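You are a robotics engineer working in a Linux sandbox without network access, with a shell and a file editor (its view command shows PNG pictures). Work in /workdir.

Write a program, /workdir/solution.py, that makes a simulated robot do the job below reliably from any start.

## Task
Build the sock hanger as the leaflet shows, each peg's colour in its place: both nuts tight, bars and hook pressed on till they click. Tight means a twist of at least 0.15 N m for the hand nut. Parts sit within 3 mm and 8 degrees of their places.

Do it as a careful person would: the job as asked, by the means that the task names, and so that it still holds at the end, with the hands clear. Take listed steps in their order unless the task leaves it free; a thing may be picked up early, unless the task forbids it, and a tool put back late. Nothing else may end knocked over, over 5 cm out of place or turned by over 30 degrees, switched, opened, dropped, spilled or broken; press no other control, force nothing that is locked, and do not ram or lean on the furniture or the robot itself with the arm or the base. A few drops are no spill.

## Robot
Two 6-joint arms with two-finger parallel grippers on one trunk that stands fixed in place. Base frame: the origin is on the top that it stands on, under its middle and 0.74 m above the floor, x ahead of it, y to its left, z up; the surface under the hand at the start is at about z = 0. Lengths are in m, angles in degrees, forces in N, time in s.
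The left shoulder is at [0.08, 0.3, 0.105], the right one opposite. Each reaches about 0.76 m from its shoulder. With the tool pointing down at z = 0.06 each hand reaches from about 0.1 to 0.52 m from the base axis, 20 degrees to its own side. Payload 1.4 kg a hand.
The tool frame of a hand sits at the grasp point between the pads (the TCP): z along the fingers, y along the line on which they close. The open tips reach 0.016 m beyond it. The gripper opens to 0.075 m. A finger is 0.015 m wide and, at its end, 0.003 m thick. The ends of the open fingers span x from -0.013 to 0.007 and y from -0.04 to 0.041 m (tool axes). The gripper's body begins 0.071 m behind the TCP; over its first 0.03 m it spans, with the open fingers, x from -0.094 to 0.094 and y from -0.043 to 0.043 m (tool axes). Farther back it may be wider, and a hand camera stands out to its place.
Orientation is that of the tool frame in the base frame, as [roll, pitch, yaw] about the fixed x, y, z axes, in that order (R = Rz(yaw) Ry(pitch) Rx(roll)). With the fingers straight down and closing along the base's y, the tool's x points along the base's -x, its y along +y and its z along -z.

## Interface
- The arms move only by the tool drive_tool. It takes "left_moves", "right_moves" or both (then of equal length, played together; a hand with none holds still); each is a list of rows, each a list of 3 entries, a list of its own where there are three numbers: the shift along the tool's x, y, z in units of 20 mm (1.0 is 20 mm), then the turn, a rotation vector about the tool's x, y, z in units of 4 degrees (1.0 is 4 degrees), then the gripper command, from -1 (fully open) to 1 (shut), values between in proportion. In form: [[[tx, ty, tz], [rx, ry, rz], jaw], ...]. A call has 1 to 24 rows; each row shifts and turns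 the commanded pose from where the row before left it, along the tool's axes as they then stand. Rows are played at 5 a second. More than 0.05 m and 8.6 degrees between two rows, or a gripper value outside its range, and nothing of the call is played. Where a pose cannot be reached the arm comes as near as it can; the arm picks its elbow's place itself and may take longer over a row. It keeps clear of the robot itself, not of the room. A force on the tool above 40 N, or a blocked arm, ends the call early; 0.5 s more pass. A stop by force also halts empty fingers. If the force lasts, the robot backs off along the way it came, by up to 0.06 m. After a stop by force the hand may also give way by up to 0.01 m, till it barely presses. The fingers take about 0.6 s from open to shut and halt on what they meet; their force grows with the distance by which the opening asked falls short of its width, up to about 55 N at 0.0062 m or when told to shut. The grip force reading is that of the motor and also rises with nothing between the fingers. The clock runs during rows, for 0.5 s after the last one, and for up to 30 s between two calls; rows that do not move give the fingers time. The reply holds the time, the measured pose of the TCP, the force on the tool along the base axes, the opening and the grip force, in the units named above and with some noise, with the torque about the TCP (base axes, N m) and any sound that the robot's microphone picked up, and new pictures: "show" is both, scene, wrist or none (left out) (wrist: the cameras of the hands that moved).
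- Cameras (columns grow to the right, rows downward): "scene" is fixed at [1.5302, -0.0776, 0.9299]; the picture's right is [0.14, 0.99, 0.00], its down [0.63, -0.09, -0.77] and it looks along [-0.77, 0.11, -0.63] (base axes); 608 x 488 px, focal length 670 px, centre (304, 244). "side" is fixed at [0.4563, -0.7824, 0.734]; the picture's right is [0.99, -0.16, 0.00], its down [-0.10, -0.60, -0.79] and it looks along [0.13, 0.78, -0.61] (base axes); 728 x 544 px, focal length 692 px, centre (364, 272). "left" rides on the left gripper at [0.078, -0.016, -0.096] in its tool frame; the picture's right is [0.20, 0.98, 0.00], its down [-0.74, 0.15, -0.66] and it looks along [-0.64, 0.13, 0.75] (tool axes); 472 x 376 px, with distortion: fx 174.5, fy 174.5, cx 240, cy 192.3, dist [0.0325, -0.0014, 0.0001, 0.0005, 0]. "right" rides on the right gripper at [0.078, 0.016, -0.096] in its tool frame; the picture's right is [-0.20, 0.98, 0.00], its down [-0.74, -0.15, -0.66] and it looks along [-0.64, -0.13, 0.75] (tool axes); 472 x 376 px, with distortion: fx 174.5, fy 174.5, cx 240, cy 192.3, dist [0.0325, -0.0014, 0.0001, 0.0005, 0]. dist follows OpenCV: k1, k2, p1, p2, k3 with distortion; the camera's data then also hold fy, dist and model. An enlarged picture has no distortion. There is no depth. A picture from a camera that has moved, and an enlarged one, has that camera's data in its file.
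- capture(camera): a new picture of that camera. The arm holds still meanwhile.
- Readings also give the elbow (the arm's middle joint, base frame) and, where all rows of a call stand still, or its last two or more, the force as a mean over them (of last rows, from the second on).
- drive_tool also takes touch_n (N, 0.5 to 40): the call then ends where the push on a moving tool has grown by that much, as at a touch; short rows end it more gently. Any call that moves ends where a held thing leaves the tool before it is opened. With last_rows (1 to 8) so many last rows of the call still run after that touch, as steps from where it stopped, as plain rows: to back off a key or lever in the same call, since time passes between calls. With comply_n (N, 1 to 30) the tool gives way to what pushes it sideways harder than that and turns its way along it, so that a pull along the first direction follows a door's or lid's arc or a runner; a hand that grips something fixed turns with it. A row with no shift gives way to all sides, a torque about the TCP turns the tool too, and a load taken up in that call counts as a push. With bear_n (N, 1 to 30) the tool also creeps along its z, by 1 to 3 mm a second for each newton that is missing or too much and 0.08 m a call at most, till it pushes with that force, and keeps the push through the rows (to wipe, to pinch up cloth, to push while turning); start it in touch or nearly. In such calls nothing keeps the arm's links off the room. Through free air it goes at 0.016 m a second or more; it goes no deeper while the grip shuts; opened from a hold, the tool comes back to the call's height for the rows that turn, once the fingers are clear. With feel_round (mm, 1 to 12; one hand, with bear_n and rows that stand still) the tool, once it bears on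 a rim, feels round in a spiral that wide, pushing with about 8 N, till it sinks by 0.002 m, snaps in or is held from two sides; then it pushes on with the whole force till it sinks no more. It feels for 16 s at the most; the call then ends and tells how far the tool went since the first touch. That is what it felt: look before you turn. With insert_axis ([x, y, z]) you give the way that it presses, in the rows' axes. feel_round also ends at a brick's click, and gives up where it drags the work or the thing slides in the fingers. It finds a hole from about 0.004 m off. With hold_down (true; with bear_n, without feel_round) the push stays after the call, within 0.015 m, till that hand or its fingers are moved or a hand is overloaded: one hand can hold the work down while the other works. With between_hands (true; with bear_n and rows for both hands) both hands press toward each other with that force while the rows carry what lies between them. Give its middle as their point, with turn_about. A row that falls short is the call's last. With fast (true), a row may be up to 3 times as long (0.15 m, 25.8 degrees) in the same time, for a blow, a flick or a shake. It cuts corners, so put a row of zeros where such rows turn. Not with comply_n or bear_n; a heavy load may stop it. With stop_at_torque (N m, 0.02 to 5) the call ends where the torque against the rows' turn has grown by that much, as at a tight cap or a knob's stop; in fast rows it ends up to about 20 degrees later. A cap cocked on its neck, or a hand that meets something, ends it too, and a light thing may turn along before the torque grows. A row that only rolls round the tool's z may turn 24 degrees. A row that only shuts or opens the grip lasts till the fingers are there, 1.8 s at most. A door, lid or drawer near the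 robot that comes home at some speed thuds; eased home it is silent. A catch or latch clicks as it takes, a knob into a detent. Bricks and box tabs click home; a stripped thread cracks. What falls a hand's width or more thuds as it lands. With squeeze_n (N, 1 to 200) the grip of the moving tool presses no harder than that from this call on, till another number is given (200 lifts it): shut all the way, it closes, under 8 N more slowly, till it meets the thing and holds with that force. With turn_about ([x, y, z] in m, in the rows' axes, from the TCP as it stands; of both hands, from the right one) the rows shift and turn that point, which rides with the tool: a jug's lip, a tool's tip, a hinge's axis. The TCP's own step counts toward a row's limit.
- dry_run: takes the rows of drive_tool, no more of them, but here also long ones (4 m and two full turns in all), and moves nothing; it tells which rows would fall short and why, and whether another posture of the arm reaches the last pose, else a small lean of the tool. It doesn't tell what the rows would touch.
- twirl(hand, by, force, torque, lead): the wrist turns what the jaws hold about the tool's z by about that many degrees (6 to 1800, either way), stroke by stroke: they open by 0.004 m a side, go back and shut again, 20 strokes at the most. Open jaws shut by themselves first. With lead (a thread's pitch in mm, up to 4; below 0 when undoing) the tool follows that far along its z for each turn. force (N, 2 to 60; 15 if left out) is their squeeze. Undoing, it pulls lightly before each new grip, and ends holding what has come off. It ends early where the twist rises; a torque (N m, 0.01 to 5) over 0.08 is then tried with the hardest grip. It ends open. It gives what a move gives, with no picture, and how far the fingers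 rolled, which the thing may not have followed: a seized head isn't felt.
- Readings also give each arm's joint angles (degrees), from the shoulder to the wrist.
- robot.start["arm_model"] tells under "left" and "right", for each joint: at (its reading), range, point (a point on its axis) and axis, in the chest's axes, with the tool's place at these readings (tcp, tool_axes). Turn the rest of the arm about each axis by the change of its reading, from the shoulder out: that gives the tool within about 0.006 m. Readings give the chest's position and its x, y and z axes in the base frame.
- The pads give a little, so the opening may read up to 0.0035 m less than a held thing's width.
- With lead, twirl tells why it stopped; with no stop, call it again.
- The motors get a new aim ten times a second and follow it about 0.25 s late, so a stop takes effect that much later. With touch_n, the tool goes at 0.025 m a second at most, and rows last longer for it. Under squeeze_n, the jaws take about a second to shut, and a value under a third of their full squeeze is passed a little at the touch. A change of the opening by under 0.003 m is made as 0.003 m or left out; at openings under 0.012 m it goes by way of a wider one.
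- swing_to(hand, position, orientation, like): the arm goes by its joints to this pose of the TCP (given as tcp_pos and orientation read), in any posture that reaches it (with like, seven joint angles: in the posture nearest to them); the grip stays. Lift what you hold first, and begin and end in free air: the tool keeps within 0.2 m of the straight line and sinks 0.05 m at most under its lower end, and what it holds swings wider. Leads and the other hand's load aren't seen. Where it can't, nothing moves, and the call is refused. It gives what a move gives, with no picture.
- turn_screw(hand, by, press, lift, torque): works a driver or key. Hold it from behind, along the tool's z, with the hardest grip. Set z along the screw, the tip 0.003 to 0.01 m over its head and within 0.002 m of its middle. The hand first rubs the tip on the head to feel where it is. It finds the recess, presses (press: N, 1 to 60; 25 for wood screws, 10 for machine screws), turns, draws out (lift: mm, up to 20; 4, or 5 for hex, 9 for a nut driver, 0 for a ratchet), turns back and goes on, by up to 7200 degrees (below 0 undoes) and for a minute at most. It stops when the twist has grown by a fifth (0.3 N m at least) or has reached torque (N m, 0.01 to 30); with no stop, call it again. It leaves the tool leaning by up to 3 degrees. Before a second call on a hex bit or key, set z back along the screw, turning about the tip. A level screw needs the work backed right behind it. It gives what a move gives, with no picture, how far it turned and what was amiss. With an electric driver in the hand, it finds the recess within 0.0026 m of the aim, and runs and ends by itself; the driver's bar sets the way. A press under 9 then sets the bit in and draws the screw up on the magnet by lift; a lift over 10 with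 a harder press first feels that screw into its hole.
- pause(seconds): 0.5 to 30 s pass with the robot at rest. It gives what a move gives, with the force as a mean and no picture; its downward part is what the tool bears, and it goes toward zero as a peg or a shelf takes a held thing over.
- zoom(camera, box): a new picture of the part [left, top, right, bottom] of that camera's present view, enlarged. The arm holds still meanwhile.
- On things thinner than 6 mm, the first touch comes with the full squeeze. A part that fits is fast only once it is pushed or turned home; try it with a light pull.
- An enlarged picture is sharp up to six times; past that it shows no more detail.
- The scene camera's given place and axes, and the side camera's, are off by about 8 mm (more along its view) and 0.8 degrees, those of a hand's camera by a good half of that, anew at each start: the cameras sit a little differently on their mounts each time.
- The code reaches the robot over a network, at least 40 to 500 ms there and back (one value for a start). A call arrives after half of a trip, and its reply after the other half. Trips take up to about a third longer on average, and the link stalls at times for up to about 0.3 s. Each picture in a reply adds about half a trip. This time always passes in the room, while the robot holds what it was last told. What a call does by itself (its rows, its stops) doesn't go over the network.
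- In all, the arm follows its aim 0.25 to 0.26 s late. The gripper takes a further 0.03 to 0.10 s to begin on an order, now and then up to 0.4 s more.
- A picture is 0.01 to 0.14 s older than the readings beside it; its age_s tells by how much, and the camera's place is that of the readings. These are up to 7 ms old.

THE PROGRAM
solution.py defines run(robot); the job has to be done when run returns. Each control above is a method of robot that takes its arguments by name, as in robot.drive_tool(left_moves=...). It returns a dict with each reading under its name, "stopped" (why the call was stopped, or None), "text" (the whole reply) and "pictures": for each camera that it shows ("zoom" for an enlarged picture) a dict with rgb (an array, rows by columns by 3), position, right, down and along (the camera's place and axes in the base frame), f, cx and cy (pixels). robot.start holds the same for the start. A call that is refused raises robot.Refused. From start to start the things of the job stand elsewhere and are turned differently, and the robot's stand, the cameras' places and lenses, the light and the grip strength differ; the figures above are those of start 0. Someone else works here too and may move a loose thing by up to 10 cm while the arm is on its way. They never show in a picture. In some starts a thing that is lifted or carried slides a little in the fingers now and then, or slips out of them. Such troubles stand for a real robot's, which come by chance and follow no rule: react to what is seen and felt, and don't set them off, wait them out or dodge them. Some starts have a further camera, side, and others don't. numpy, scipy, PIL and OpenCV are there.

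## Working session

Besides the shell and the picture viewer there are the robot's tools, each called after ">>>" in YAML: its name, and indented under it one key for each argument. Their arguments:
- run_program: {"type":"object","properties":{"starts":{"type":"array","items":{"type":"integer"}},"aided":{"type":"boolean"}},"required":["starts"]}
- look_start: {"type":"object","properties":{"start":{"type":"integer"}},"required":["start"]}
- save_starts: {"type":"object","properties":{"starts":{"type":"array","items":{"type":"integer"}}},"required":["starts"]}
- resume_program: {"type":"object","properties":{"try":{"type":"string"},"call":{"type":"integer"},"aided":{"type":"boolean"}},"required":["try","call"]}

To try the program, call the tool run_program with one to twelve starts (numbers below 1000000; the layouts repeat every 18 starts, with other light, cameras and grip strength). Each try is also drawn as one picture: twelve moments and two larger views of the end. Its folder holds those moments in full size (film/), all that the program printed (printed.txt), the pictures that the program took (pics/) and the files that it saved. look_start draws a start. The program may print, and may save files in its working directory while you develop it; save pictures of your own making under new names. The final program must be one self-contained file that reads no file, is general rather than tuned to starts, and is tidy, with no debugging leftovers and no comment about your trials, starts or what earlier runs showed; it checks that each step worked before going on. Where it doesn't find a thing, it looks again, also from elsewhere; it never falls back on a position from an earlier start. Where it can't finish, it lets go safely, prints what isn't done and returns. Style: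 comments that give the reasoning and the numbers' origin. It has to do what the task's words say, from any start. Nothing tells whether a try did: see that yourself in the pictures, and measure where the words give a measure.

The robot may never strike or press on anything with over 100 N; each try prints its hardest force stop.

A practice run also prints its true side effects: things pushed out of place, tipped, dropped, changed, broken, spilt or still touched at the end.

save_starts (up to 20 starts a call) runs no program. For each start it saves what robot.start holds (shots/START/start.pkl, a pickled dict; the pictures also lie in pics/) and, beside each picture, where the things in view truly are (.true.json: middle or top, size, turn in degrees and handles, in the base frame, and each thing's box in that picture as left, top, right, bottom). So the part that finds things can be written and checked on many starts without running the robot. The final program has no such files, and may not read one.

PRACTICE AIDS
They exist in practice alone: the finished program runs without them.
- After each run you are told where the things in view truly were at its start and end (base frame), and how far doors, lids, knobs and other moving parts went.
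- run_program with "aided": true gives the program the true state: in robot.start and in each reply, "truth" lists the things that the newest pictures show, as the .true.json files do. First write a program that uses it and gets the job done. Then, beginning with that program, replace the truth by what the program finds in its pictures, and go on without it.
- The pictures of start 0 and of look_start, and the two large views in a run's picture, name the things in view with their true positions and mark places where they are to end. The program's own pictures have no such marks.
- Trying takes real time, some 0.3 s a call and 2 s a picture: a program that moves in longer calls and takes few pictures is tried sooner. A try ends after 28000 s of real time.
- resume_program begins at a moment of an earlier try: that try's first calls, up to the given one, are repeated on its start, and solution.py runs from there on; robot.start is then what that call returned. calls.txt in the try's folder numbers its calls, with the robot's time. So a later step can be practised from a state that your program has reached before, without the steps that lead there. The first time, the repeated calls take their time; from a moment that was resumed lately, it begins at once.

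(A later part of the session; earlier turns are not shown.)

```bash
cd /workdir; cat src/70_cell.py src/85_job.py
```

```text
# ---------------------------------------------------------------- the workplace

def cube(middle, half):
    return np.asarray(middle) + np.array(list(np.ndindex(2, 2, 2))) * 2 * np.asarray(half) - half


def spaced(path, step):
    """The same path of joints in even steps."""
    done = np.r_[0, np.cumsum(np.linalg.norm(np.diff(path, axis=0) * (1, 1, 1, 0.6, 0.6, 0.4), axis=1) + 1e-9)]
    marks = np.linspace(0, done[-1], int(done[-1] / step) + 3)
    return np.transpose([np.interp(marks, done, column) for column in path.T])


def relaxed(path, faults):
    """Bends a path, like a taut string, away from where it has faults (Gauss-Newton)."""
    for turn in range(26):
        path = spaced(path, max(5 - 0.17 * turn, 2.2 - 0.02 * turn) * DEG)
        trials = path[1:-1, None] + 0.002 * np.eye(7, 6, -1)
        miss = faults(trials.reshape(-1, 6)).reshape(len(trials), 7, -1) + 4 * MM
        if turn > 15 and miss.max() < 2.5 * MM:
            break
        weight = (miss[:, :1] > 0) / np.sqrt(1 + np.sum(miss[:, :1] > 0, 2, keepdims=True))
        rates = (miss[:, 1:] - miss[:, :1]) / 0.002 * weight
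        bend = np.diff(np.eye(len(path)), 2, axis=0)
        tension = 0.002 * np.kron(bend.T @ bend + 0.01 * np.eye(len(path)), np.eye(6))[6:-6, 6:-6]
        pull = (rates @ (miss[:, :1] * weight).transpose(0, 2, 1)).ravel() + 0.002 * (bend.T @ bend @ path)[1:-1].ravel()
        step = np.linalg.solve(block_diag(*(rates @ rates.transpose(0, 2, 1))) + tension + 0.001 * np.eye(len(pull)), pull)
        path[1:-1] -= np.clip(step, -5 * DEG, 5 * DEG).reshape(-1, 6)
    return path


class Cell:
    """All that is known of the workplace, with the means to look at it and to move in it."""

    # Postures in which an arm is well out of the other one's way.
    HOME = {'left': np.array([-6, -25, 75, 76, 0, 0]) * DEG, 'right': np.array([-45, 20, 55, 80, 0, 0]) * DEG}

    def __init__(self, robot):
        self.robot, pictures = robot, robot.start['pictures']
        self.arms = [Arm(robot, side) for side in ('left', 'right')]
        self.fixed = [Camera(name, pictures[name], Frame(camera_pose(pictures[name]), spread((8, 8, 14), 0.8)))
                      for name in ('scene', 'side') if name in pictures]
        self.stand = [Frame(np.eye(4), shape=TRUNK_SHAPE, name='trunk')] + [arm.foot for arm in self.arms]
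        self.things, self.fast, self.random = [], set(), np.random.default_rng(0)

    def add(self, name, T, parent=ROOM):
        self.things.append(Frame(T, None, parent, SHAPES[name], name))
        return self.things[-1]

    def other(self, arm):
        return self.arms[arm is self.arms[0]]

    def kit(self):
        return [thing for thing in self.things if thing.name != 'leaflet']

    def scene(self):
        return self.things + self.stand + [body for arm in self.arms for body in arm.bodies()]

    # --- looking

    def snap(self, camera, points=None):
        """An enlarged picture of the region that holds these points (the whole view if left out)."""
        box = [0, 0, *map(int, camera.size)] if points is None else camera.box_round(points)
        picture = self.robot.zoom(camera=camera.name, box=box)['pictures']['zoom']
        for arm in self.arms:
            if arm.camera is camera:
                q = arm.kin.joints(camera_pose(picture) @ inv(arm.told_mount))
                arm.set_joints(q if np.all(np.abs(q - arm.q) < 2 * DEG) else arm.q)
        return View(picture, camera.frame)

    def refit_tray(self):
        """The tray slides a little under side loads, and more if something catches on it."""
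        region = apply(self.tray.T, cube((0, 0, 0.06), (0.3, 0.12, 0.06)))
        views = [self.snap(camera, region) for camera in self.fixed]
        for doubt, tries in ((4, 1), (15, 4), (40, 6)):
            self.tray.cov = standing(doubt, doubt / 4)
            fit = Fit(views, self.kit(), self.scene(), [self.tray]).solve(tries)
            say('tray', pose_step(fit.priors[0], self.tray.T) * MMD)
            if fit.agrees():
                return
            fit.undo()

    def fit(self, views, free, bodies, attempts=4):
        """Fits the `free` frames to the views, and with them the cameras and hands concerned. If the views
        don't bear that out, it tries harder, then looks whether the tray has slid, then doubts the hands."""
        eyes = [view.eye for view in views]
        arms = {arm: arm.cov for arm in self.arms if any(arm.hand in frame.chain() for frame in eyes + bodies)}
        free = [arm.hand for arm in arms] + [camera.frame for camera in self.fixed if camera.frame in eyes] + free
        unsure = any(np.trace(arm.hand.cov[:3, :3]) > (8 * MM) ** 2 for arm in arms)
        for attempt in range(attempts if arms else 2):
            if attempt == 2:
                self.refit_tray()
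            if attempt == 3:
                views = views + [self.snap(arm.camera) for arm in arms if arm.camera.frame in eyes]
                for arm in arms:
                    arm.trust(arm.cov + arm.first_cov)
            fit = Fit(views, bodies, self.scene(), free).solve(5 if attempt or unsure else 1)
            if fit.agrees():
                return fit
            fit.undo()
        for arm, cov in arms.items():
            arm.trust(cov)
        return fit

    def keep(self, fit, body=None, least=0.4):
        """Undoes a fit that is not borne out or doesn't show the body. Else the hands and the fixed cameras
        are calibrated by it, though not beyond some tenths of a millimetre, as the shapes have their faults."""
        if not (fit.agrees() and fit.shows(body, least)):
            fit.undo()
            return False
        for arm in self.arms:
            if arm.hand in fit.free:
                info = np.linalg.inv(fit.cov_of(arm.hand) + spread(0.25, 0.1)) + 0.02 * np.linalg.inv(arm.hand.cov)
                arm.learn_place(fit.priors[fit.free.index(arm.hand)], np.linalg.inv(info))
        for camera in self.fixed:
            if camera.frame in fit.free:
                camera.frame.cov = fit.cov_of(camera.frame) + spread((0.3, 0.3, 1), 0.02)
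        return True

    def find_mount(self, arm):
        """The fingers, open and nearly shut, show where the camera truly sits on the hand."""
        for opening in (FULL_OPENING, 0.02):
            arm.set_jaws(opening)
            tips = np.concatenate([apply(finger.world(), cube((-0.02, 0, -0.012), (0.032, 0.014, 0.034))) for finger in arm.fingers])
            fit = Fit([self.snap(arm.camera, tips)], arm.fingers, self.scene(), [arm.camera.frame]).solve()
            if fit.support()[0] < 0.4:
                fit.undo()
                return False
            arm.camera.frame.cov = fit.cov + spread(0.4, 0.1)
        return True

    # --- moving

    def gaps(self, arm, joints, opening, ignore=(), load=None, reach=0.03):
        """The gap from each point of an arm and its load to all else, for a batch of true joints."""
        tools, links = arm.layout(joints)
        skin = arm.skin(opening)
        if load is not None:
            skin = np.r_[skin, apply(load.T, SKINS[load.name])]
        points = skin @ tools[:, :3, :3].transpose(0, 2, 1) + tools[:, None, :3, 3]
        shoulder, upper = links[:, :1], unit(links[:, 3:4] - links[:, :1])
        along = np.clip(np.sum((points - shoulder) * upper, 2, keepdims=True), 0, UPPER_ARM)
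        own = np.linalg.norm(points - shoulder - along * upper, axis=2) - LINK_RADIUS - 8 * MM
        of_skin = np.minimum(np.minimum(points[..., 2], own), reach)
        of_links = np.full(links.shape[:2], reach + LINK_RADIUS)
        low, high = points.min(1), points.max(1)
        for body in self.scene():
            if body in ignore or body is arm.load or body in arm.bodies():
                continue
            T = body.world()
            corners = apply(T, cube(body.shape.middle, (body.shape.high - body.shape.low) / 2))
            near = np.nonzero(np.all((high > corners.min(0) - reach) & (low < corners.max(0) + reach), 1))[0]
            if len(near):
                of_skin[near] = np.minimum(of_skin[near], body.shape.gap(apply(inv(T), points[near]), reach))
            if body is not arm.foot and corners[:, 2].max() > 0.135:
                of_links = np.minimum(of_links, body.shape.gap(apply(inv(T), links), reach + LINK_RADIUS))
        if load is not None and load.shape.radius > 0.15:
            T = tools @ load.T
            of_links = np.minimum(of_links, load.shape.gap((links - T[:, None, :3, 3]) @ T[:, :3, :3], reach + LINK_RADIUS))
        return np.c_[of_skin, of_links - LINK_RADIUS]

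    def route(self, arm, goal, opening, room, lean=math.pi):
        """A path of true joints that keeps `room` from things (near its ends, what these have)
        and leans the hand by no more than `lean`."""
        start = arm.joints()
        ends = np.array([start, goal])
        had, tips = self.gaps(arm, ends, opening, load=arm.load, reach=room), arm.kin.tool(ends)
        play = min(4 * DEG, *arm.kin.margin(ends))

        def faults(joints):
            """By how much each demand is missed, in metres or, for angles, as an arc of 0.2 m."""
            tools = arm.kin.tool(joints)
            away = np.linalg.norm(tools[:, None, :3, 3] - tips[:, :3, 3], axis=2)
            need = np.minimum(room, (had.min(1) - 4 * MM + 0.12 * away).min(1))
            leaning = np.arccos(np.clip((tools[:, :3, :3] @ tips[0, 2, :3])[:, 2], -1, 1))
            return np.c_[need[:, None] - self.gaps(arm, joints, opening, load=arm.load, reach=room + 6 * MM),
                         0.2 * (leaning - lean), 0.2 * (play - 2 * DEG - arm.kin.margin(joints))]

        # Drawing the shoulder back raises the hand from any posture.
        arches = [np.array([start, start - back, goal - back, goal]) for back in np.outer((0, 6, 12, 22), np.eye(6)[1] * DEG)]
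        for k, arch in enumerate(arches + arches[::-1]):
            path = spaced(arch if k < len(arches) else relaxed(arch, faults), 1.5 * DEG)
            if all(faults(path[i::5]).max() < max(MM, (k - 3) * 0.13 * had.min()) for i in range(min(5, len(path)))):
                return path
        raise Trouble(f'no free way for the {arm.side} arm')

    def travel(self, arm, T, opening=None, pace=1.0, room=0.018, lean=math.pi):
        goal = arm.joints(T) if np.ndim(T) == 2 else T
        if arm.kin.margin(goal) < -3 * DEG:
            raise Trouble(f'out of the {arm.side} arm\'s reach')
        path = self.route(arm, goal, max(arm.width, opening or 0), room, lean)
        if opening is not None:
            arm.jaw = 1 - 2 * opening / FULL_OPENING
        reply = arm.follow(path, pace)
        if reply['stopped']:
            raise Trouble(f'the {arm.side} arm was stopped: {reply["stopped"]}')

    def rest(self, arm):
        if np.abs(arm.joints() - self.HOME[arm.side]).max() > 3 * DEG:
            self.travel(arm, self.HOME[arm.side])


# ---------------------------------------------------------------- the job

def stations(base, goals, entry=0, drops=(0,)):
    """Ends for a part. Letting it go higher up (mm), to slide down the rest, is a last resort."""
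    return [Station(base, goal, entry * MM, drop * MM, drop / 7) for goal in goals for drop in drops]


ANY_TURN = range(0, 360, 20)


class Job(Handling):
    # --- the leaflet

    def see_leaflet(self, arm, doubt):
        leaflet = self.leaflet
        leaflet.cov = doubt
        region = cube(apply(leaflet.world(), leaflet.shape.middle), (0.23, 0.23, 0.16))
        views = [self.snap(camera, region) for camera in self.fixed]
        if arm.load is None:
            fit = self.fit(views + [self.snap(arm.camera, region)], [leaflet], self.things)
        else:
            fit = Fit(views, [leaflet], self.scene(), [leaflet]).solve()
        say('leaflet', pose_step(KIT, leaflet.world()) * MMD)
        return self.keep(fit, leaflet, 0.55)

    def carry_leaflet(self, arm, hold, goal):
        leaflet = self.leaflet
        self.travel(arm, leaflet.T @ hold.hover, hold.opening)
        if not self.see_leaflet(arm, standing(5, 1)):
            raise Trouble('the leaflet is not where it was')
        start = leaflet.T
        arm.slide(start @ hold.reach)
        arm.settle(start @ hold.reach, tries=2)
        arm.set_jaws(0, 200)
        self.attach(arm, leaflet, hold)
        arm.bear(-2.75 * UP, apply(leaflet.T, (0, -0.085, 0.08)))  # its weight, at its centre of mass
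        arm.slide(self.carrying(arm, shift(z=0.03) @ start), 0.3, free=False)
        self.see_leaflet(arm, spread(8, 3)) or self.see_leaflet(arm, spread(20, 8))
        self.travel(arm, shift(z=0.06) @ goal @ hold.T, pace=0.6, room=0.025, lean=18 * DEG)
        self.see_leaflet(arm, spread(8, 3)) or self.see_leaflet(arm, spread(20, 8))
        arm.slide(self.carrying(arm, shift(z=0.02) @ goal), 0.3)
        arm.slide(self.carrying(arm, shift(z=-0.002) @ goal), 0.2, free=False)
        arm.bear()
        arm.nudge(self.carrying(arm, goal), free=False)
        self.detach(arm, ROOM)
        arm.set_jaws(hold.opening)
        leaflet.T = goal.copy()
        arm.slide(goal @ hold.hover)
        if not self.see_leaflet(arm, standing(6, 2)):
            raise Trouble('the leaflet is not where it was left')
        return start

    def move_leaflet(self, goals):
        """Returns where the leaflet stood."""
        arm, first = self.arms[0], self.leaflet.T
        ends = [Station(ROOM, goal, 0.045, cost=2 * rank) for rank, goal in enumerate(goals)]
        self.rest(self.other(arm))
        for attempt in range(4):
            way = self.plan([self.leaflet], ends, [arm], HOLDS['leaflet'])
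            if len(way) == 1:
                break
            try:
                self.carry_leaflet(arm, way[3], way[4].goal)
            except Trouble as trouble:
                print(trouble)
                say('TROUBLE', trouble)
                self.put_down(arm)
                self.things.remove(self.leaflet)
                T = self.find_leaflet()
                self.leaflet = self.add('leaflet', self.leaflet.T if T is None else T)
            miss = pose_step(way[4].goal, self.leaflet.T)
            if np.linalg.norm(miss[:2]) < 0.02 and abs(miss[5]) < 6 * DEG:
                return first
        raise Trouble('the leaflet could not be moved')

    def put_down(self, arm):
        """Lowers whatever the hand holds till it touches, and lets go."""
        if arm.load is not None:
            lowest = apply(arm.load.world(), SKINS[arm.load.name])[:, 2].min()
            with contextlib.suppress(Trouble):
                arm.slide(shift(z=-lowest) @ arm.hand.T, 0.3, free=False, touch_n=6)
        if arm.load is not None:
            self.detach(arm, ROOM)
        self.back_off(arm, 0.04)

    # --- the steps

    def read_leaflet(self):
        for camera in self.fixed:
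            self.colours = self.read_colours(camera)
            if self.colours:
                return
        raise Trouble('the leaflet can\'t be read')

    def park_leaflet(self):
        """The leaflet stands between the right arm and the tray, so it waits beside the left arm."""
        self.leaflet_home = self.move_leaflet([pose(rot_z(a * DEG), apply(self.arms[0].base(), (x, y, 0)) * (1, 1, 0)) @ shift(y=0.085) for a, x, y in ((11, 0.152, 0.568), (15, 0.15, 0.575))])

    def return_leaflet(self):
        """If it stood very askew, at the end of the arm's reach, it is set back a little straighter."""
        straighter = pose(rot_z(-0.5 * yaw_of(inv(self.tray.T) @ self.leaflet_home)))
        self.move_leaflet([self.leaflet_home, self.leaflet_home @ shift(y=-0.09) @ straighter @ shift(y=0.09)])

    def set_out_nuts(self):
        """Once the bars are on, an arm gets at a nut only in the gap between the inner bars, on its own side."""
        nuts = self.named('nut', self.tray)
        for x, y in ((20, 100), (0, -100)):
            nut = min(nuts, key=lambda nut: np.hypot(*(nut.T[:2, 3] / MM - (x, y))))
            nuts.remove(nut)
            if np.hypot(*(nut.T[:2, 3] / MM - (x, y))) > 15:
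                self.bring([nut], stations(self.tray, places(x, y, MAT_TOP, ANY_TURN)))

    def put_bars(self):
        clues = []
        for x in (-0.02, 0.2):
            clues += self.hand_clues(self.arms[1:], apply(self.tray.T, (x, 0, 0.05)), 0.13, clues)
        self.bars = [self.bring(self.named('bar', self.tray), stations(self.spine, places(x, 0, 0), TENON_HEIGHT, [3]))
                     for x in (-TENONS[1], -TENONS[0], TENONS[0], TENONS[1])]

    def press_home(self, team):
        for attempt in range(3):
            try:
                self.press(team)
                self.refit_tray()
                for arm, part in team.items():
                    part.T[2, 3] = (COLUMN_TOP * MM if part.name == 'hook' else 0) if part in self.fast else part.T[2, 3]
                    part.T[:3, :3] = rot_z(round(yaw_of(part.T) / math.pi) * math.pi)
                    self.check(arm, part)
            except Trouble as trouble:
                print(trouble)
                say('TROUBLE', trouble)
            if self.fast.issuperset(team.values()):
                return
        raise Trouble('no click was heard')

    def press_bars(self):
        """The spine would tip in its cradle if an outer bar were pressed alone."""
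        left, right = self.arms
        for team in ({right: self.bars[3], left: self.bars[0]}, {right: self.bars[2]}, {right: self.bars[1]}):
            self.press_home(team)

    def put_post(self):
        self.bring(self.named('post', self.tray), stations(self.spine, places(0, 0, 0), STUD_HEIGHT, [1]))

    def tighten(self, nut):
        """Runs a nut down in a light grip, counting the turns, and then twists it in a hard one till the
        wrist feels twice the twist that is asked for. The pads hold about 0.01 N m for each newton."""
        def stud():
            return shift(*apply(self.spine.world(), (math.copysign(STUD * MM, nut.T[0, 3]), 0, 0)))

        stroke, arm = max(((self.stroke(arm, nut, stud()[:3, 3]), arm) for arm in self.arms), key=lambda pair: len(pair[0]))
        if len(stroke) < 8:
            raise Trouble('neither arm can turn the nut')
        to_go, stops, squeeze = (nut.T[2, 3] / MM - PLATE - 0.3) * 2 * math.pi, '', 40  # the pitch is 1 mm
        self.rest(self.other(arm))
        self.travel(arm, shift(z=NUT_HOVER) @ stud() @ stroke[0], NUT_OPENING)
        try:
            for count in range(int(10 * 360 / (3 * len(stroke)))):
                if count % 5 == 0 or stops:
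                    nut.cov, self.spine.cov = spread((0.3, 0.3, 1), 0.3), spine_doubt()
                    self.keep(self.look(arm, cube(nut.world()[:3, 3], 0.06), [nut, self.spine]))
                    say('nut', nut.T[:3, 3] * 1e3, round(to_go / DEG))
                if to_go > 0:
                    turned, _ = self.turn(arm, stud() @ stroke, 15, 1.25)
                else:
                    turned, stopped = self.turn(arm, stud() @ stroke, squeeze, 0.8, stop_at_torque=0.3)
                    stops += 'x' if stopped else '-'
                    squeeze += 5 * (to_go < -200 * DEG and not stopped)
                    if stops.endswith('xx') or stops.count('x') == 3:
                        return self.fast.add(nut)
                to_go -= turned
                nut.T[2, 3] = max(PLATE * MM, nut.T[2, 3] - turned / (2 * math.pi) * MM)
        finally:
            self.back_off(arm, NUT_OPENING)
            self.refit_tray()

    def put_nut(self, side):
        ends = stations(self.spine, places(side * STUD, 0, PLATE, ANY_TURN), STUD_HEIGHT - PLATE, [10])
        nut = self.bring(self.named('nut', self.tray), ends)
        for attempt in range(3):
            try:
                self.tighten(nut)
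            except Trouble as trouble:
                print(trouble)
                say('TROUBLE', trouble)
            if nut in self.fast:
                return
        raise Trouble('the nut did not get tight')

    def put_pegs(self, group):
        for x, y in EYES[group]:
            base, goals = self.spine, places(x, 0, 0)
            if y:
                base = min(self.bars, key=lambda bar: abs(bar.T[0, 3] - x * MM))
                goals = places(0, y * np.sign(base.T[0, 0]), BEAM)
            self.bring(self.named(self.colours[group], self.tray), stations(base, goals, PEG_LENGTH, (4, 11, 18, 25)))

    def put_hook(self):
        ends = stations(self.spine, places(0, 0, COLUMN_TOP, [0]), POST_TOP - COLUMN_TOP, [5])
        self.press_home({self.arms[0]: self.bring(self.named('hook', self.tray), ends)})

    def finish(self):
        for arm in self.arms:
            self.rest(arm)

    def steps(self):
        return [('ready', self.survey), ('read', self.read_leaflet), ('parked', self.park_leaflet), ('staged', self.set_out_nuts), ('loose', self.put_bars),
                ('bars', self.press_bars), ('post', self.put_post), ('nut1', lambda: self.put_nut(1)), ('nut2', lambda: self.put_nut(-1)),
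                ('blue', lambda: self.put_pegs(0)), ('yellow', lambda: self.put_pegs(1)),
                ('red', lambda: self.put_pegs(2)), ('back', self.return_leaflet),
                ('hook', self.put_hook), ('end', self.finish)]
```

```bash
cd /workdir; sed -n 1,260p src/80_handling.py
```

```text
# ---------------------------------------------------------------- taking and placing

class Hold:
    """A way to hold a part, in the part's frame: the tool's pose once the jaws are shut (T), while
    they are open (reach) and before it goes in (hover), and the part's width there."""

    def __init__(self, T, width, cost=0.0, reach=None, hover=None):
        self.T, self.width, self.cost = T, width, cost
        self.reach = T if reach is None else reach
        self.hover = shift(z=0.022) @ self.reach @ shift(z=-0.008) if hover is None else hover
        self.opening = max(width + 14 * MM, 0.02)


def fingertip(point, heading, tilt):
    """The tool's pose that has the fingers' lowest corner at this point (mm)."""
    return pose(pointing(heading * DEG, tilt * DEG), point * MM) @ shift(-6 * MM, 0, -TIP * MM)


def grasp(point, heading, tilt):
    """Steep fingers cover more of a part when their corner lies back a little, flat ones when it lies ahead."""
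    return fingertip(point + rot_z(heading * DEG)[:, 0] * 0.2 * (tilt - 45), heading, tilt)


def places(x, y, z, turns=(0, 180)):
    return [pose(rot_z(turn * DEG), np.array([x, y, z]) * MM) for turn in turns]


def holds(point, width, headings, cost=0.0, askew=(0,)):
    """Holds at a point of a part. Coming a little askew adds to the reach; the jaws then turn the part."""
    return [Hold(grasp(point, h, t), width * MM, cost + 0.03 * abs(t - 35) + 0.15 * abs(a), grasp(point, h + a, t))
            for h in headings for a in askew for t in range(11, 72, 3)]


def leaflet_holds():
    """Holds on the board's top edge, with the fingers slanting along it."""
    out = []
    for tilt in range(56, 76, 3):
        for x in range(-40, 41, 10):
            T = pose(pointing(0, tilt * DEG), np.array([x, -BOARD / 2, LEAFLET_SLOPE - 12]) * MM)
            hover = shift(0, -0.003, 0.03) @ T @ pose(rot_y(-5 * DEG) @ rot_z(-12 * DEG))
            out.append(Hold(LEAFLET_BOARD @ T, BOARD * MM, 0.02 * abs(x) + 0.02 * tilt, hover=LEAFLET_BOARD @ hover))
            out[-1].opening = 0.045
    return out


def bar_holds():
    """Beside the hub, so that the fingers stay clear of the spine, or by an eye where the arm is too short for that."""
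    return [hold for side in (-1, 1) for y, width, askew in ((26, 12.9, 6), (37, 12.9, 6), (48, 12.9, 6), (85, 19.7, 18))
            for hold in holds(np.array([0, side * y, 2]), width, [-side * 90], y / 60, range(-askew, askew + 1, 3))]


def peg_holds():
    """The flatter the fingers, the more a pull on them bends the wrist. That can wedge a peg in its slot
    if it tips the peg across its width, where it has least play."""
    point, askew = np.array([0, 0, 2]), (0, -5, 5)
    narrow = holds(point, 13.7, (-90, 90), askew=askew)
    for hold in narrow:
        hold.cost += 0.6 * max(0.0, 121 - lean_of(hold.T) / DEG)
    return narrow + holds(point, 23.6, (0, 180), askew=askew)


def round_holds(floor, width, headings=range(0, 360, 10)):
    return holds(np.array([0, 0, floor]), width, headings)


HOLDS = {'bar': bar_holds(), 'post': round_holds(22, 15), 'nut': round_holds(8, 22), 'leaflet': leaflet_holds(),
         'hook': round_holds(4, 22, [h + turn for h in (0, 180) for turn in range(-30, 31, 10)]),
         **dict.fromkeys(COLOURS, peg_holds())}


PRESS_HOLDS = {'bar': [Hold(grasp(np.array([0, 0, 5]), heading, tilt), 17 * MM, 0.12 * abs(tilt))
                       for heading in (-90, 90) for tilt in range(-12, 66, 3)], 'hook': HOLDS['hook']}
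NUT_OPENING, NUT_HOVER = 0.034, 0.025
APPROACH = 15 * MM
PROUD = {'bar': 7, 'nut': 10, 'hook': 9}  # mm; how far above its place a part may sit before it is driven home
FAIR_COST = dict.fromkeys(COLOURS, 30)  # a dearer way is compared with ways that change the grip


def spine_doubt(part=None):
    """The spine has little play in its cradle, but the weight of one peg rolls it by up to 6 degrees."""
    if part is not None and part.name in COLOURS:
        return spread((0.5, 0.7, 0.7), (2.5, 0.15, 0.1))
    return spread((0.5, 0.3, 0.4), (0.4, 0.15, 0.1))


class Push:
    """An arm that pushes what it grips straight down, at a point, and turns it back if it sits askew."""

    SINKING = 8 * MM  # the foam tray mostly gives way by this much at about 3 N, and then is firm

    def __init__(self, arm, point, askew):
        self.arm, self.start, self.point = arm, shift(*point), apply(inv(arm.hand.T), point)
        self.tool, self.force, self.snapped = pose(rot_z(-askew)) @ inv(self.start) @ arm.hand.T, 0.0, False
        self.most = arm.strength(arm.q, self.point)

    def sunk(self):
        return self.start[2, 3] - apply(self.arm.hand.T, self.point)[2]

    def to(self, force, rock=(0, 0, 0)):
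        arm = self.arm
        sinking = np.clip(self.sunk(), 0, 2 * self.SINKING) if self.force > 3 < force else min(force / 4, 1) * self.SINKING
        self.force = min(force, self.most)
        arm.bear(self.force * UP, self.point)
        reply = arm.nudge(shift(z=-sinking) @ self.start @ pose(rot_exp(rock)) @ self.tool, free=False)
        self.snapped |= 'snap' in reply.get('heard', '')
        say('  push', arm.side, round(self.force, 1), (apply(arm.hand.T, self.point) - self.start[:3, 3]) @ KIT[:3, :3] * 1e3, rot_log((arm.hand.T @ inv(self.tool))[:3, :3]) @ KIT[:3, :3] / DEG, arm.force, (arm.aim - arm.q) / DEG if arm.aim is not None else None)
        if reply['stopped']:
            self.most = max(15, 0.93 * self.force)

    def home(self, fast):
        """The least twist on a push fit makes it bind, so the hand rocks round as the force grows."""
        for step in range(28):
            if not self.snapped and not fast:
                self.to(min(7 + 3 * step, 11 + step), rot_z(2.4 * step)[:, 0] * 2 * DEG)
        while self.force > 4:
            self.to(max(4, self.force - 8))


class Station:
    """A pose of a part on a base frame, where it can be taken or left. It goes in straight down,
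    first meets the base `entry` above that pose, and is let go `drop` above it."""

    def __init__(self, base, goal, entry=0.0, drop=0.0, cost=0.0, part=None):
        self.base, self.goal, self.entry, self.drop, self.cost, self.part = base, goal, entry, drop, cost, part
        self.rise = entry - drop + APPROACH

    def world(self):
        return self.base.world() @ shift(z=self.drop) @ self.goal


def station_of(part):
    """A peg hangs deep in its slot, and whatever is up on the spine may sit on a stud."""
    T = part.world()
    deep = PEG_LENGTH - 7 if part.name in COLOURS and lean_of(T) < 45 * DEG else 15 * (T[2, 3] > 0.08 or part.name == 'leaflet')
    return Station(part.parent, part.T, deep * MM, part=part)


class Handling(Finder):
    # --- planning

    def strain(self, arm, tools):
        """A cost for working at the first of some poses and passing the others, in batches. It grows
        near a joint's stop, and as the elbow straightens, where the hand's height scatters most."""
        joints = arm.joints(tools)
        margins = np.maximum(arm.kin.margin(joints), 1e-9)
        margin = np.minimum(margins[..., 0], margins.min(-1) + 4 * DEG)
        cost = (6 * DEG / margin) ** 2 + (40 * DEG / (joints[..., 0, 2] - FOREARM_BEND)) ** 2
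        return np.where(margins.min(-1) > 1e-9, cost, np.inf)

    def full_strain(self, arm, station, hold, moved):
        """The same for one hold at one station, with a cost for coming near things."""
        T = station.world()
        tool = T @ (hold.reach if station.part else hold.T)
        tools = np.array([tool, T @ hold.hover, shift(z=station.rise) @ tool])
        cost = self.strain(arm, tools)
        if cost == math.inf or (station.part and station.part.shape.gap(apply(hold.T, arm.palm_skin)).min() < 2 * MM):
            return math.inf
        ignore = ([station.part] if station.part else moved) + self.other(arm).bodies()
        gap = self.gaps(arm, arm.joints(tools), hold.opening, ignore, reach=0.012).min()
        return cost + (4 * MM / gap) ** 2 if gap > 0 else math.inf

    def plan(self, parts, ends, arms, holds, relays=()):
        """The cheapest way to bring one of the parts to one of the ends by one of the arms, with up to two
        changes of grip at the relays. Returns its cost and its first leg: arm, start, hold and end.
        Gaps take long to work out, so this is done only along the way that looks best so far."""
        stations = [station_of(part) for part in parts] + ends + list(relays)
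        kinds = np.repeat([0, 1, 2], [len(parts), len(ends), len(relays)])
        grips = list(itertools.product(self.arms, holds))
        Ts = np.array([station.world() for station in stations])[:, None]
        tools = np.where(kinds[:, None, None, None], Ts @ [hold.T for hold in holds], Ts @ [hold.reach for hold in holds])
        cost = np.hstack([self.strain(arm, tools[:, :, None]) + np.where((kinds != 1) | (arm in arms), 0.1, np.inf)[:, None]
                          for arm in self.arms]).astype(np.float32)
        of_station, of_grip = (np.array(costs, np.float32) for costs in ([s.cost for s in stations], [h.cost for _, h in grips]))
        sure = set()
        while len(sure) < 4000:
            to_go, legs = np.where(kinds == 1, of_station, np.inf), []
            for _ in range(3 if len(relays) else 1):
                leaving = cost + to_go[:, None]
                taking = cost + (leaving.min(0) + of_grip)
                legs.append((taking.min(1), taking.argmin(1), leaving.argmin(0)))
                to_go = np.where(kinds == 2, legs[-1][0] + of_station, np.inf)
            total, last, at = min((leg[0][i], count, i) for count, leg in enumerate(legs) for i in range(len(parts)))
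            if total == math.inf:
                break
            way = []
            for _, grip, end in legs[last::-1]:
                way += [(at, grip[at]), (end[grip[at]], grip[at])]
                at = way[-1][0]
            if sure.issuperset(way):
                arm, hold = grips[way[0][1]]
                say('plan', parts[0].name, round(total, 1), len(sure), [(grips[g][0].side, (pose_step(self.tray.T, stations[i].world())[:3] * 1e3).round().tolist(), tilt(inv(KIT) @ stations[i].world() @ grips[g][1].T)[:2]) for i, g in way])
                return total, arm, stations[way[0][0]], hold, stations[way[1][0]]
            for i, grip in set(way) - sure:
                cost[i, grip] = self.full_strain(grips[grip][0], stations[i], grips[grip][1], parts * (len(parts) == 1))
            sure.update(way)
        return (math.inf,)

    def relays(self, name):
        """Free places where a part can be left for another grip: a rack's slot, or anywhere on the mat."""
        if name in COLOURS:
            taken = [thing.T[:3, 3] for thing in self.things if thing.parent is self.tray]
            return [Station(self.tray, seat @ turn, PEG_LENGTH * MM, 4 * MM, 6) for seat in SEATS[name] for turn in places(0, 0, 0)
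                    if np.linalg.norm(taken - seat[:3, 3], axis=1).min() > 0.02]
        Ts = np.array([T for x in range(-340, 341, 40) for y in range(-100, 101, 40) for T in places(x, y, MAT_TOP, range(0, 360, 30))])
        points = (SKINS[name] * (1, 1, 0) + 0.02 * UP) @ Ts[:, :3, :3].transpose(0, 2, 1) + Ts[:, None, :3, 3]
        gap = np.min([thing.shape.gap(apply(inv(thing.world()) @ self.tray.T, points)).min(1) for thing in self.things], 0)
        return [Station(self.tray, T, cost=2.5) for T in Ts[(gap > 0.015) & np.all(np.abs(points[..., :2]) < (0.365, 0.122), (1, 2))]]

    # --- taking

    def attach(self, arm, part, hold):
        """The pads centre the part and square it up; along their faces it stays as it lay."""
        miss = pose_step(part.world() @ hold.reach, arm.hand.T) * (1, 0, 1, 0, 1, 0)
        part.T, part.parent, arm.load, arm.held = inv(step_pose(hold.T, miss)), arm.hand, part, arm.width

    def detach(self, arm, parent):
        part, arm.load = arm.load, None
        part.T, part.parent = inv(parent.world()) @ part.world(), parent
        arm.bear()

    def carrying(self, arm, T):
        """The tool's pose that has the load at T."""
        return T @ inv(arm.load.T)

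    def grip(self, arm, part, hold, squeeze=200):
        self.travel(arm, part.world() @ hold.hover, hold.opening)
        region = cube((part.world() @ hold.T)[:3, 3], 0.06)
        loose = part if part.parent is self.tray else self.spine
        level = lean_of(part.T) < 0.5 * DEG
        loose.cov = spine_doubt() if loose is not part else spread((2, 2, 0.5), (0.3, 0.3, 1.5)) if level else spread(2, 3)
        if not self.keep(self.look(arm, region, [loose], None if level or loose is not part else part), part):
            raise Trouble(f'the {part.name} is not where it was')
        T = part.world() @ hold.reach
        arm.slide(shift(z=5 * MM) @ T)
        self.keep(self.look(arm, region, attempts=2))
        arm.settle(T)
        say('  grip', (arm.hand.T - T)[:3, 3] @ KIT[:3, :3] * 1e3)
        arm.set_jaws(0, squeeze)
        if not -4.2 * MM < arm.width - hold.width < 3 * MM:  # the pads give by up to 3.5 mm
            raise Trouble(f'the jaws did not close on the {part.name}')

    def take(self, arm, start, hold, light=8):
        """A peg can wedge in its slot and take the tray along. So it is drawn out in a grip so light that it
        can turn between the pads, and by stages; if the hand stays behind, it is let down again."""
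        part, stages = start.part, (0.018, 0.036) if start.entry > 0.03 else ()
        self.grip(arm, part, hold, light if stages else 200)
        self.attach(arm, part, hold)
        T = arm.hand.T
        for height in stages:
            arm.slide(shift(z=height) @ T)
            say('  lift', height, (arm.hand.T - T)[:3, 3] @ KIT[:3, :3] * 1e3, pose_step(T, arm.hand.T)[3:] / DEG, arm.force)
            if np.linalg.norm(pose_step(T, arm.hand.T)[3:]) > 4 * DEG:
                arm.slide(T, 0.3, free=False)
                self.detach(arm, start.base)
                raise Trouble(f'the {part.name} sticks in its slot')
        arm.slide(shift(z=start.rise) @ T)
        if stages:
            arm.set_jaws(0, 200)
```

```bash
cd /workdir; sed -n 261,490p src/80_handling.py
```

```text
    # --- placing

    def watch(self, arm, base, point, doubt=1.0, pressed=False):
        """Finds the load in the hand, and the hand against what is to take it."""
        part, holders = arm.load, base.chain()[:-2]
        base.cov = spread(0.2, (0.1, 0.1, 0.25))
        self.spine.cov = spine_doubt(part) + pressed * spread((0, 0, 1.4), (1, 0.25, 0))
        self.tray.cov = spread((0.2, 0.2, 1.4), 0.05)
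        axes = block_diag(part.T[:3, :3], part.T[:3, :3])
        slid = axes.T @ spread((5, 0.5, 5), (1, 9, 1)) @ axes  # it can slide and turn along the pads
        for part.cov, attempts in ((spread(doubt, doubt), 1), (slid + spread(1, 1), 2 if pressed else 4)):
            fit = self.look(arm, cube(point, 0.045), [part] + (holders or [self.tray] * pressed), part, pressed, attempts)
            if fit.agrees() and fit.shows(part, 0.6):
                return fit
            fit.undo()
        raise Trouble(f'the {part.name} is not seen in the hand')

    def enter(self, arm, end):
        """Lowers the load a little way into its place. Each move scatters by about as much as the
        parts have play, so it may take some tries. The arm is so soft that a miss does no harm,
        and a look shows by how much it missed."""
        part, base, aside = arm.load, end.base, np.zeros(2)
        tip = -PEG_LENGTH * MM * UP * (part.name in COLOURS)

        def over(height):
            return self.carrying(arm, base.world() @ shift(*aside, end.entry + height) @ end.goal)

        def stands():
            return apply(inv(base.world()) @ part.world(), tip) - apply(end.goal, tip) - end.entry * UP

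        def peck():
            """Where the load is seen to get. The joints trail by about as much as it is to go in, so the aim is
            lowered till the hand has come down, and again if the load is seen to stick in the very mouth."""
            for depth in (7, 11, 15):
                arm.nudge(over(-depth * MM), free=False)
                read = stands()
                if stands()[2] < -3.5 * MM or depth == 15:
                    fit = self.watch(arm, base, mouth, pressed=True)
                    seen = stands()
                    say('  peck', depth, read * 1e3, 'seen', seen * 1e3, pose_step(base.world() @ end.goal, part.world())[3:] / DEG, 'base', pose_step(fit.priors[-1], fit.free[-1].T) * MMD)
                    fit.undo()
                    if not -3.5 * MM < seen[2] < -0.7 * MM:
                        break
            return seen

        mouth = apply(base.world() @ end.goal, 0.5 * end.entry * UP)
        self.travel(arm, over(APPROACH))
        self.keep(self.watch(arm, base, mouth, 2.5))
        if end.entry == 0:
            return arm.slide(over(-MM), 0.3, free=False)
        for attempt in range(16):
            arm.nudge(over(7 * MM))
            if attempt % 4 == 0 or part.name in COLOURS:
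                self.keep(self.watch(arm, base, mouth))
            say('  over', stands() * 1e3, 'aside', aside * 1e3, 'roll', round(rot_log(self.spine.T[:3, :3])[0] / DEG, 1))
            seen = peck()
            if seen[2] < -3 * MM:
                break
            aside -= np.clip(seen[:2], -3 * MM, 3 * MM) * max(0.6 - 0.1 * attempt, 0.3)
        else:
            raise Trouble(f'the {part.name} did not go in')
        rest = seen[2] + end.entry - end.drop
        if rest > 10 * MM:
            arm.slide(self.carrying(arm, end.world()), 0.3, free=False)
        elif rest > MM:
            arm.nudge(shift(z=-rest) @ arm.hand.T, free=False)
        say('  down', pose_step(base.world() @ end.goal, part.world()) * MMD, arm.force)

    def leave(self, arm, hold, end):
        part = arm.load
        self.enter(arm, end)
        back = arm.hand.T @ inv(hold.T) @ hold.hover
        self.detach(arm, end.base)
        arm.set_jaws(hold.opening)
        part.T = end.goal.copy()
        arm.slide(back)
        self.check(arm, part)

    def check(self, arm, part):
        """Looks whether a part that was just let go sits about where it is thought to."""
        loose = [self.spine] if self.spine in part.chain() else []
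        part.cov, self.spine.cov = spread((1, 1, 4), 1.5) if loose else standing(1.5, 2), spine_doubt(part)
        fit = self.look(arm, cube(apply(part.world(), part.shape.middle), 0.06), [part] + loose, part)
        say(part.name, pose_step(fit.priors[-1 - len(loose)], part.T) * MMD, 'spine', pose_step(shift(z=.088), self.spine.T) * MMD)
        if not self.keep(fit, part):
            raise Trouble(f'the {part.name} is not where it was left')

    def sits(self, part, end):
        """Whether a part is at an end: nuts and push fits stay up on their mates till they are driven home."""
        miss = pose_step(end.base.world() @ end.goal, part.world())
        if part.name == 'nut':
            miss[3:] = lean_of(inv(end.base.world()) @ part.world()), 0, 0
        slack = 3 * MM if end.entry else 8 * MM
        return np.hypot(*miss[:2]) < slack and -4 * MM < miss[2] < PROUD.get(part.name, 3) * MM and np.linalg.norm(miss[3:]) < 8 * DEG

    def back_off(self, arm, opening):
        arm.bear()
        arm.set_jaws(max(opening, arm.width))
        with contextlib.suppress(Trouble):
            arm.slide(shift(z=0.022) @ arm.hand.T @ shift(z=-0.008))

    def recover(self, arm, hold, start, ends):
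        """After a mishap the part is put back if it is still held, and else sought. Returns it."""
        part = start.part
        if arm.load is not None:
            try:
                arm.slide(shift(z=0.015) @ arm.hand.T, 0.3)
                self.leave(arm, hold, Station(start.base, start.goal, start.entry, 4 * MM * (start.entry > 0)))
                return part
            except Trouble as trouble:
                print(trouble)
        if arm.load is not None:
            raise Trouble(f'the {part.name} can neither be placed nor put back')
        self.back_off(arm, hold.opening)
        return self.refind(part, [end.base.world() @ end.goal for end in ends])

    def bring(self, parts, ends, arms=None):
        """Brings one of the parts to one of the ends, whatever goes wrong on the way, and returns it."""
        name, arms = parts[0].name, arms or self.arms
        for _ in range(10):
            way = self.plan(parts, ends, arms, HOLDS[name])
            if way[0] > FAIR_COST.get(name, 8):
                way = self.plan(parts, ends, arms, HOLDS[name], self.relays(name))
            if len(way) == 1:
                raise Trouble(f'neither arm can take the {name} to its place')
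            _, arm, start, hold, end = way
            part = start.part
            try:
                self.rest(self.other(arm))
                self.take(arm, start, hold)
                self.leave(arm, hold, end)
            except Trouble as trouble:
                print(trouble)
                say('TROUBLE', trouble)
                hold.cost += 2  # so that the same mishap isn't met again and again
                part = self.recover(arm, hold, start, ends)
            for end in ends:
                if self.sits(part, end):
                    part.T, part.parent = inv(end.base.world()) @ part.world(), end.base
                    return part
            parts = [part]
        raise Trouble(f'the {name} did not get to its place')

    # --- pressing

    def press_hold(self, arm, part):
        """A hold in which the arm is at ease and strong."""
        def cost(hold):
            strain = self.full_strain(arm, Station(part.parent, part.T, -APPROACH, part=part), hold, [])
            if strain == math.inf:
                return strain
            return strain + hold.cost - 0.5 * arm.strength(arm.joints(part.world() @ hold.T), inv(hold.T)[:3, 3])

        best, hold = min(((cost(hold), hold) for hold in PRESS_HOLDS[part.name]), key=lambda entry: entry[0])
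        if best == math.inf:
            raise Trouble(f'the {arm.side} arm can\'t get at the {part.name} to press it')
        say('press', arm.side, part.name, tilt(hold.T)[:2], round(best, 1), arm.strength(arm.joints(part.world() @ hold.T), inv(hold.T)[:3, 3]))
        return hold

    def press(self, team):
        """Each arm of a team pushes its part home till it snaps; meanwhile the other one bears down
        a little as a counterweight."""
        pushes, holds = {}, {arm: self.press_hold(arm, part) for arm, part in team.items()}
        for arm in self.arms:
            if arm not in team:
                self.rest(arm)
        try:
            for arm, part in team.items():
                self.grip(arm, part, holds[arm])
                pushes[part] = Push(arm, apply(part.world(), 0.005 * UP), wrap(yaw_of(part.T), math.pi))
            for force in (1.5, 4):
                for push in pushes.values():
                    push.to(force)
            for part, push in pushes.items():
                push.home(part in self.fast)
            for force in (1.5, 0):
                for push in pushes.values():
                    push.to(force)
        finally:
            self.fast |= {part for part, push in pushes.items() if push.snapped}
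            for arm in team:
                arm.bear()
                arm.set_jaws(holds[arm].opening)
            for arm in team:
                self.back_off(arm, holds[arm].opening)

    # --- turning

    def stroke(self, arm, nut, stud):
        """The longest clockwise stroke round a nut, as tool poses about the foot of its stud.
        The wrist can't stand upright this far out, so the slanting hand has to swing round the stud."""
        headings = math.degrees(math.atan2(*(stud - arm.kin.base)[1::-1])) + np.arange(90, -91, -3)
        best = []
        for tilt in range(35, 61, 5):
            tools = np.array([grasp(np.array([0, 0, PLATE + 11]), heading, tilt) for heading in headings])
            joints = arm.joints(shift(*stud) @ tools)
            free = (arm.kin.margin(joints) > 5 * DEG) & (joints[:, 2] - FOREARM_BEND > 28 * DEG)
            free &= arm.kin.margin(arm.joints(shift(*stud + NUT_HOVER * UP) @ tools)) > DEG
            if free.any():
                free[free] = self.gaps(arm, joints[free], NUT_OPENING, [nut] + self.other(arm).bodies(), reach=0.012).min(1) > 4 * MM
            for run in np.split(np.arange(len(tools)), np.nonzero(np.diff(free))[0] + 1):
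                if free[run[0]] and len(run) > len(best) + 1:
                    best = tools[run]
        return best

    def turn(self, arm, tools, squeeze, pace, **options):
        """One stroke: grips, turns, opens and swings back. Returns how far it turned, and whether it was stopped."""
        arm.settle(tools[0], 2.5 * MM, 3)
        arm.set_jaws(0, squeeze)
        if abs(arm.width - 0.0205) > 2.5 * MM:
            arm.set_jaws(NUT_OPENING)
            raise Trouble('the jaws did not close on the nut')
        start = arm.hand.T
        arm.bear(1.2 * UP)  # else the scatter in height could lift the light hanger off its cradle
        reply = arm.follow(arm.joints(tools), pace, free=False, **options)
        turned = -yaw_of(arm.hand.T @ inv(start))
        say('  turn', squeeze, round(turned / DEG), arm.width, arm.torque, reply['stopped'], [k for k in reply if k.startswith('stop')])
        arm.bear()
        arm.set_jaws(NUT_OPENING)
        arm.follow(arm.joints(tools[:max(2, round(turned / (3 * DEG)) + 1)][::-1]), 1.25)
        return turned, reply['stopped']
```

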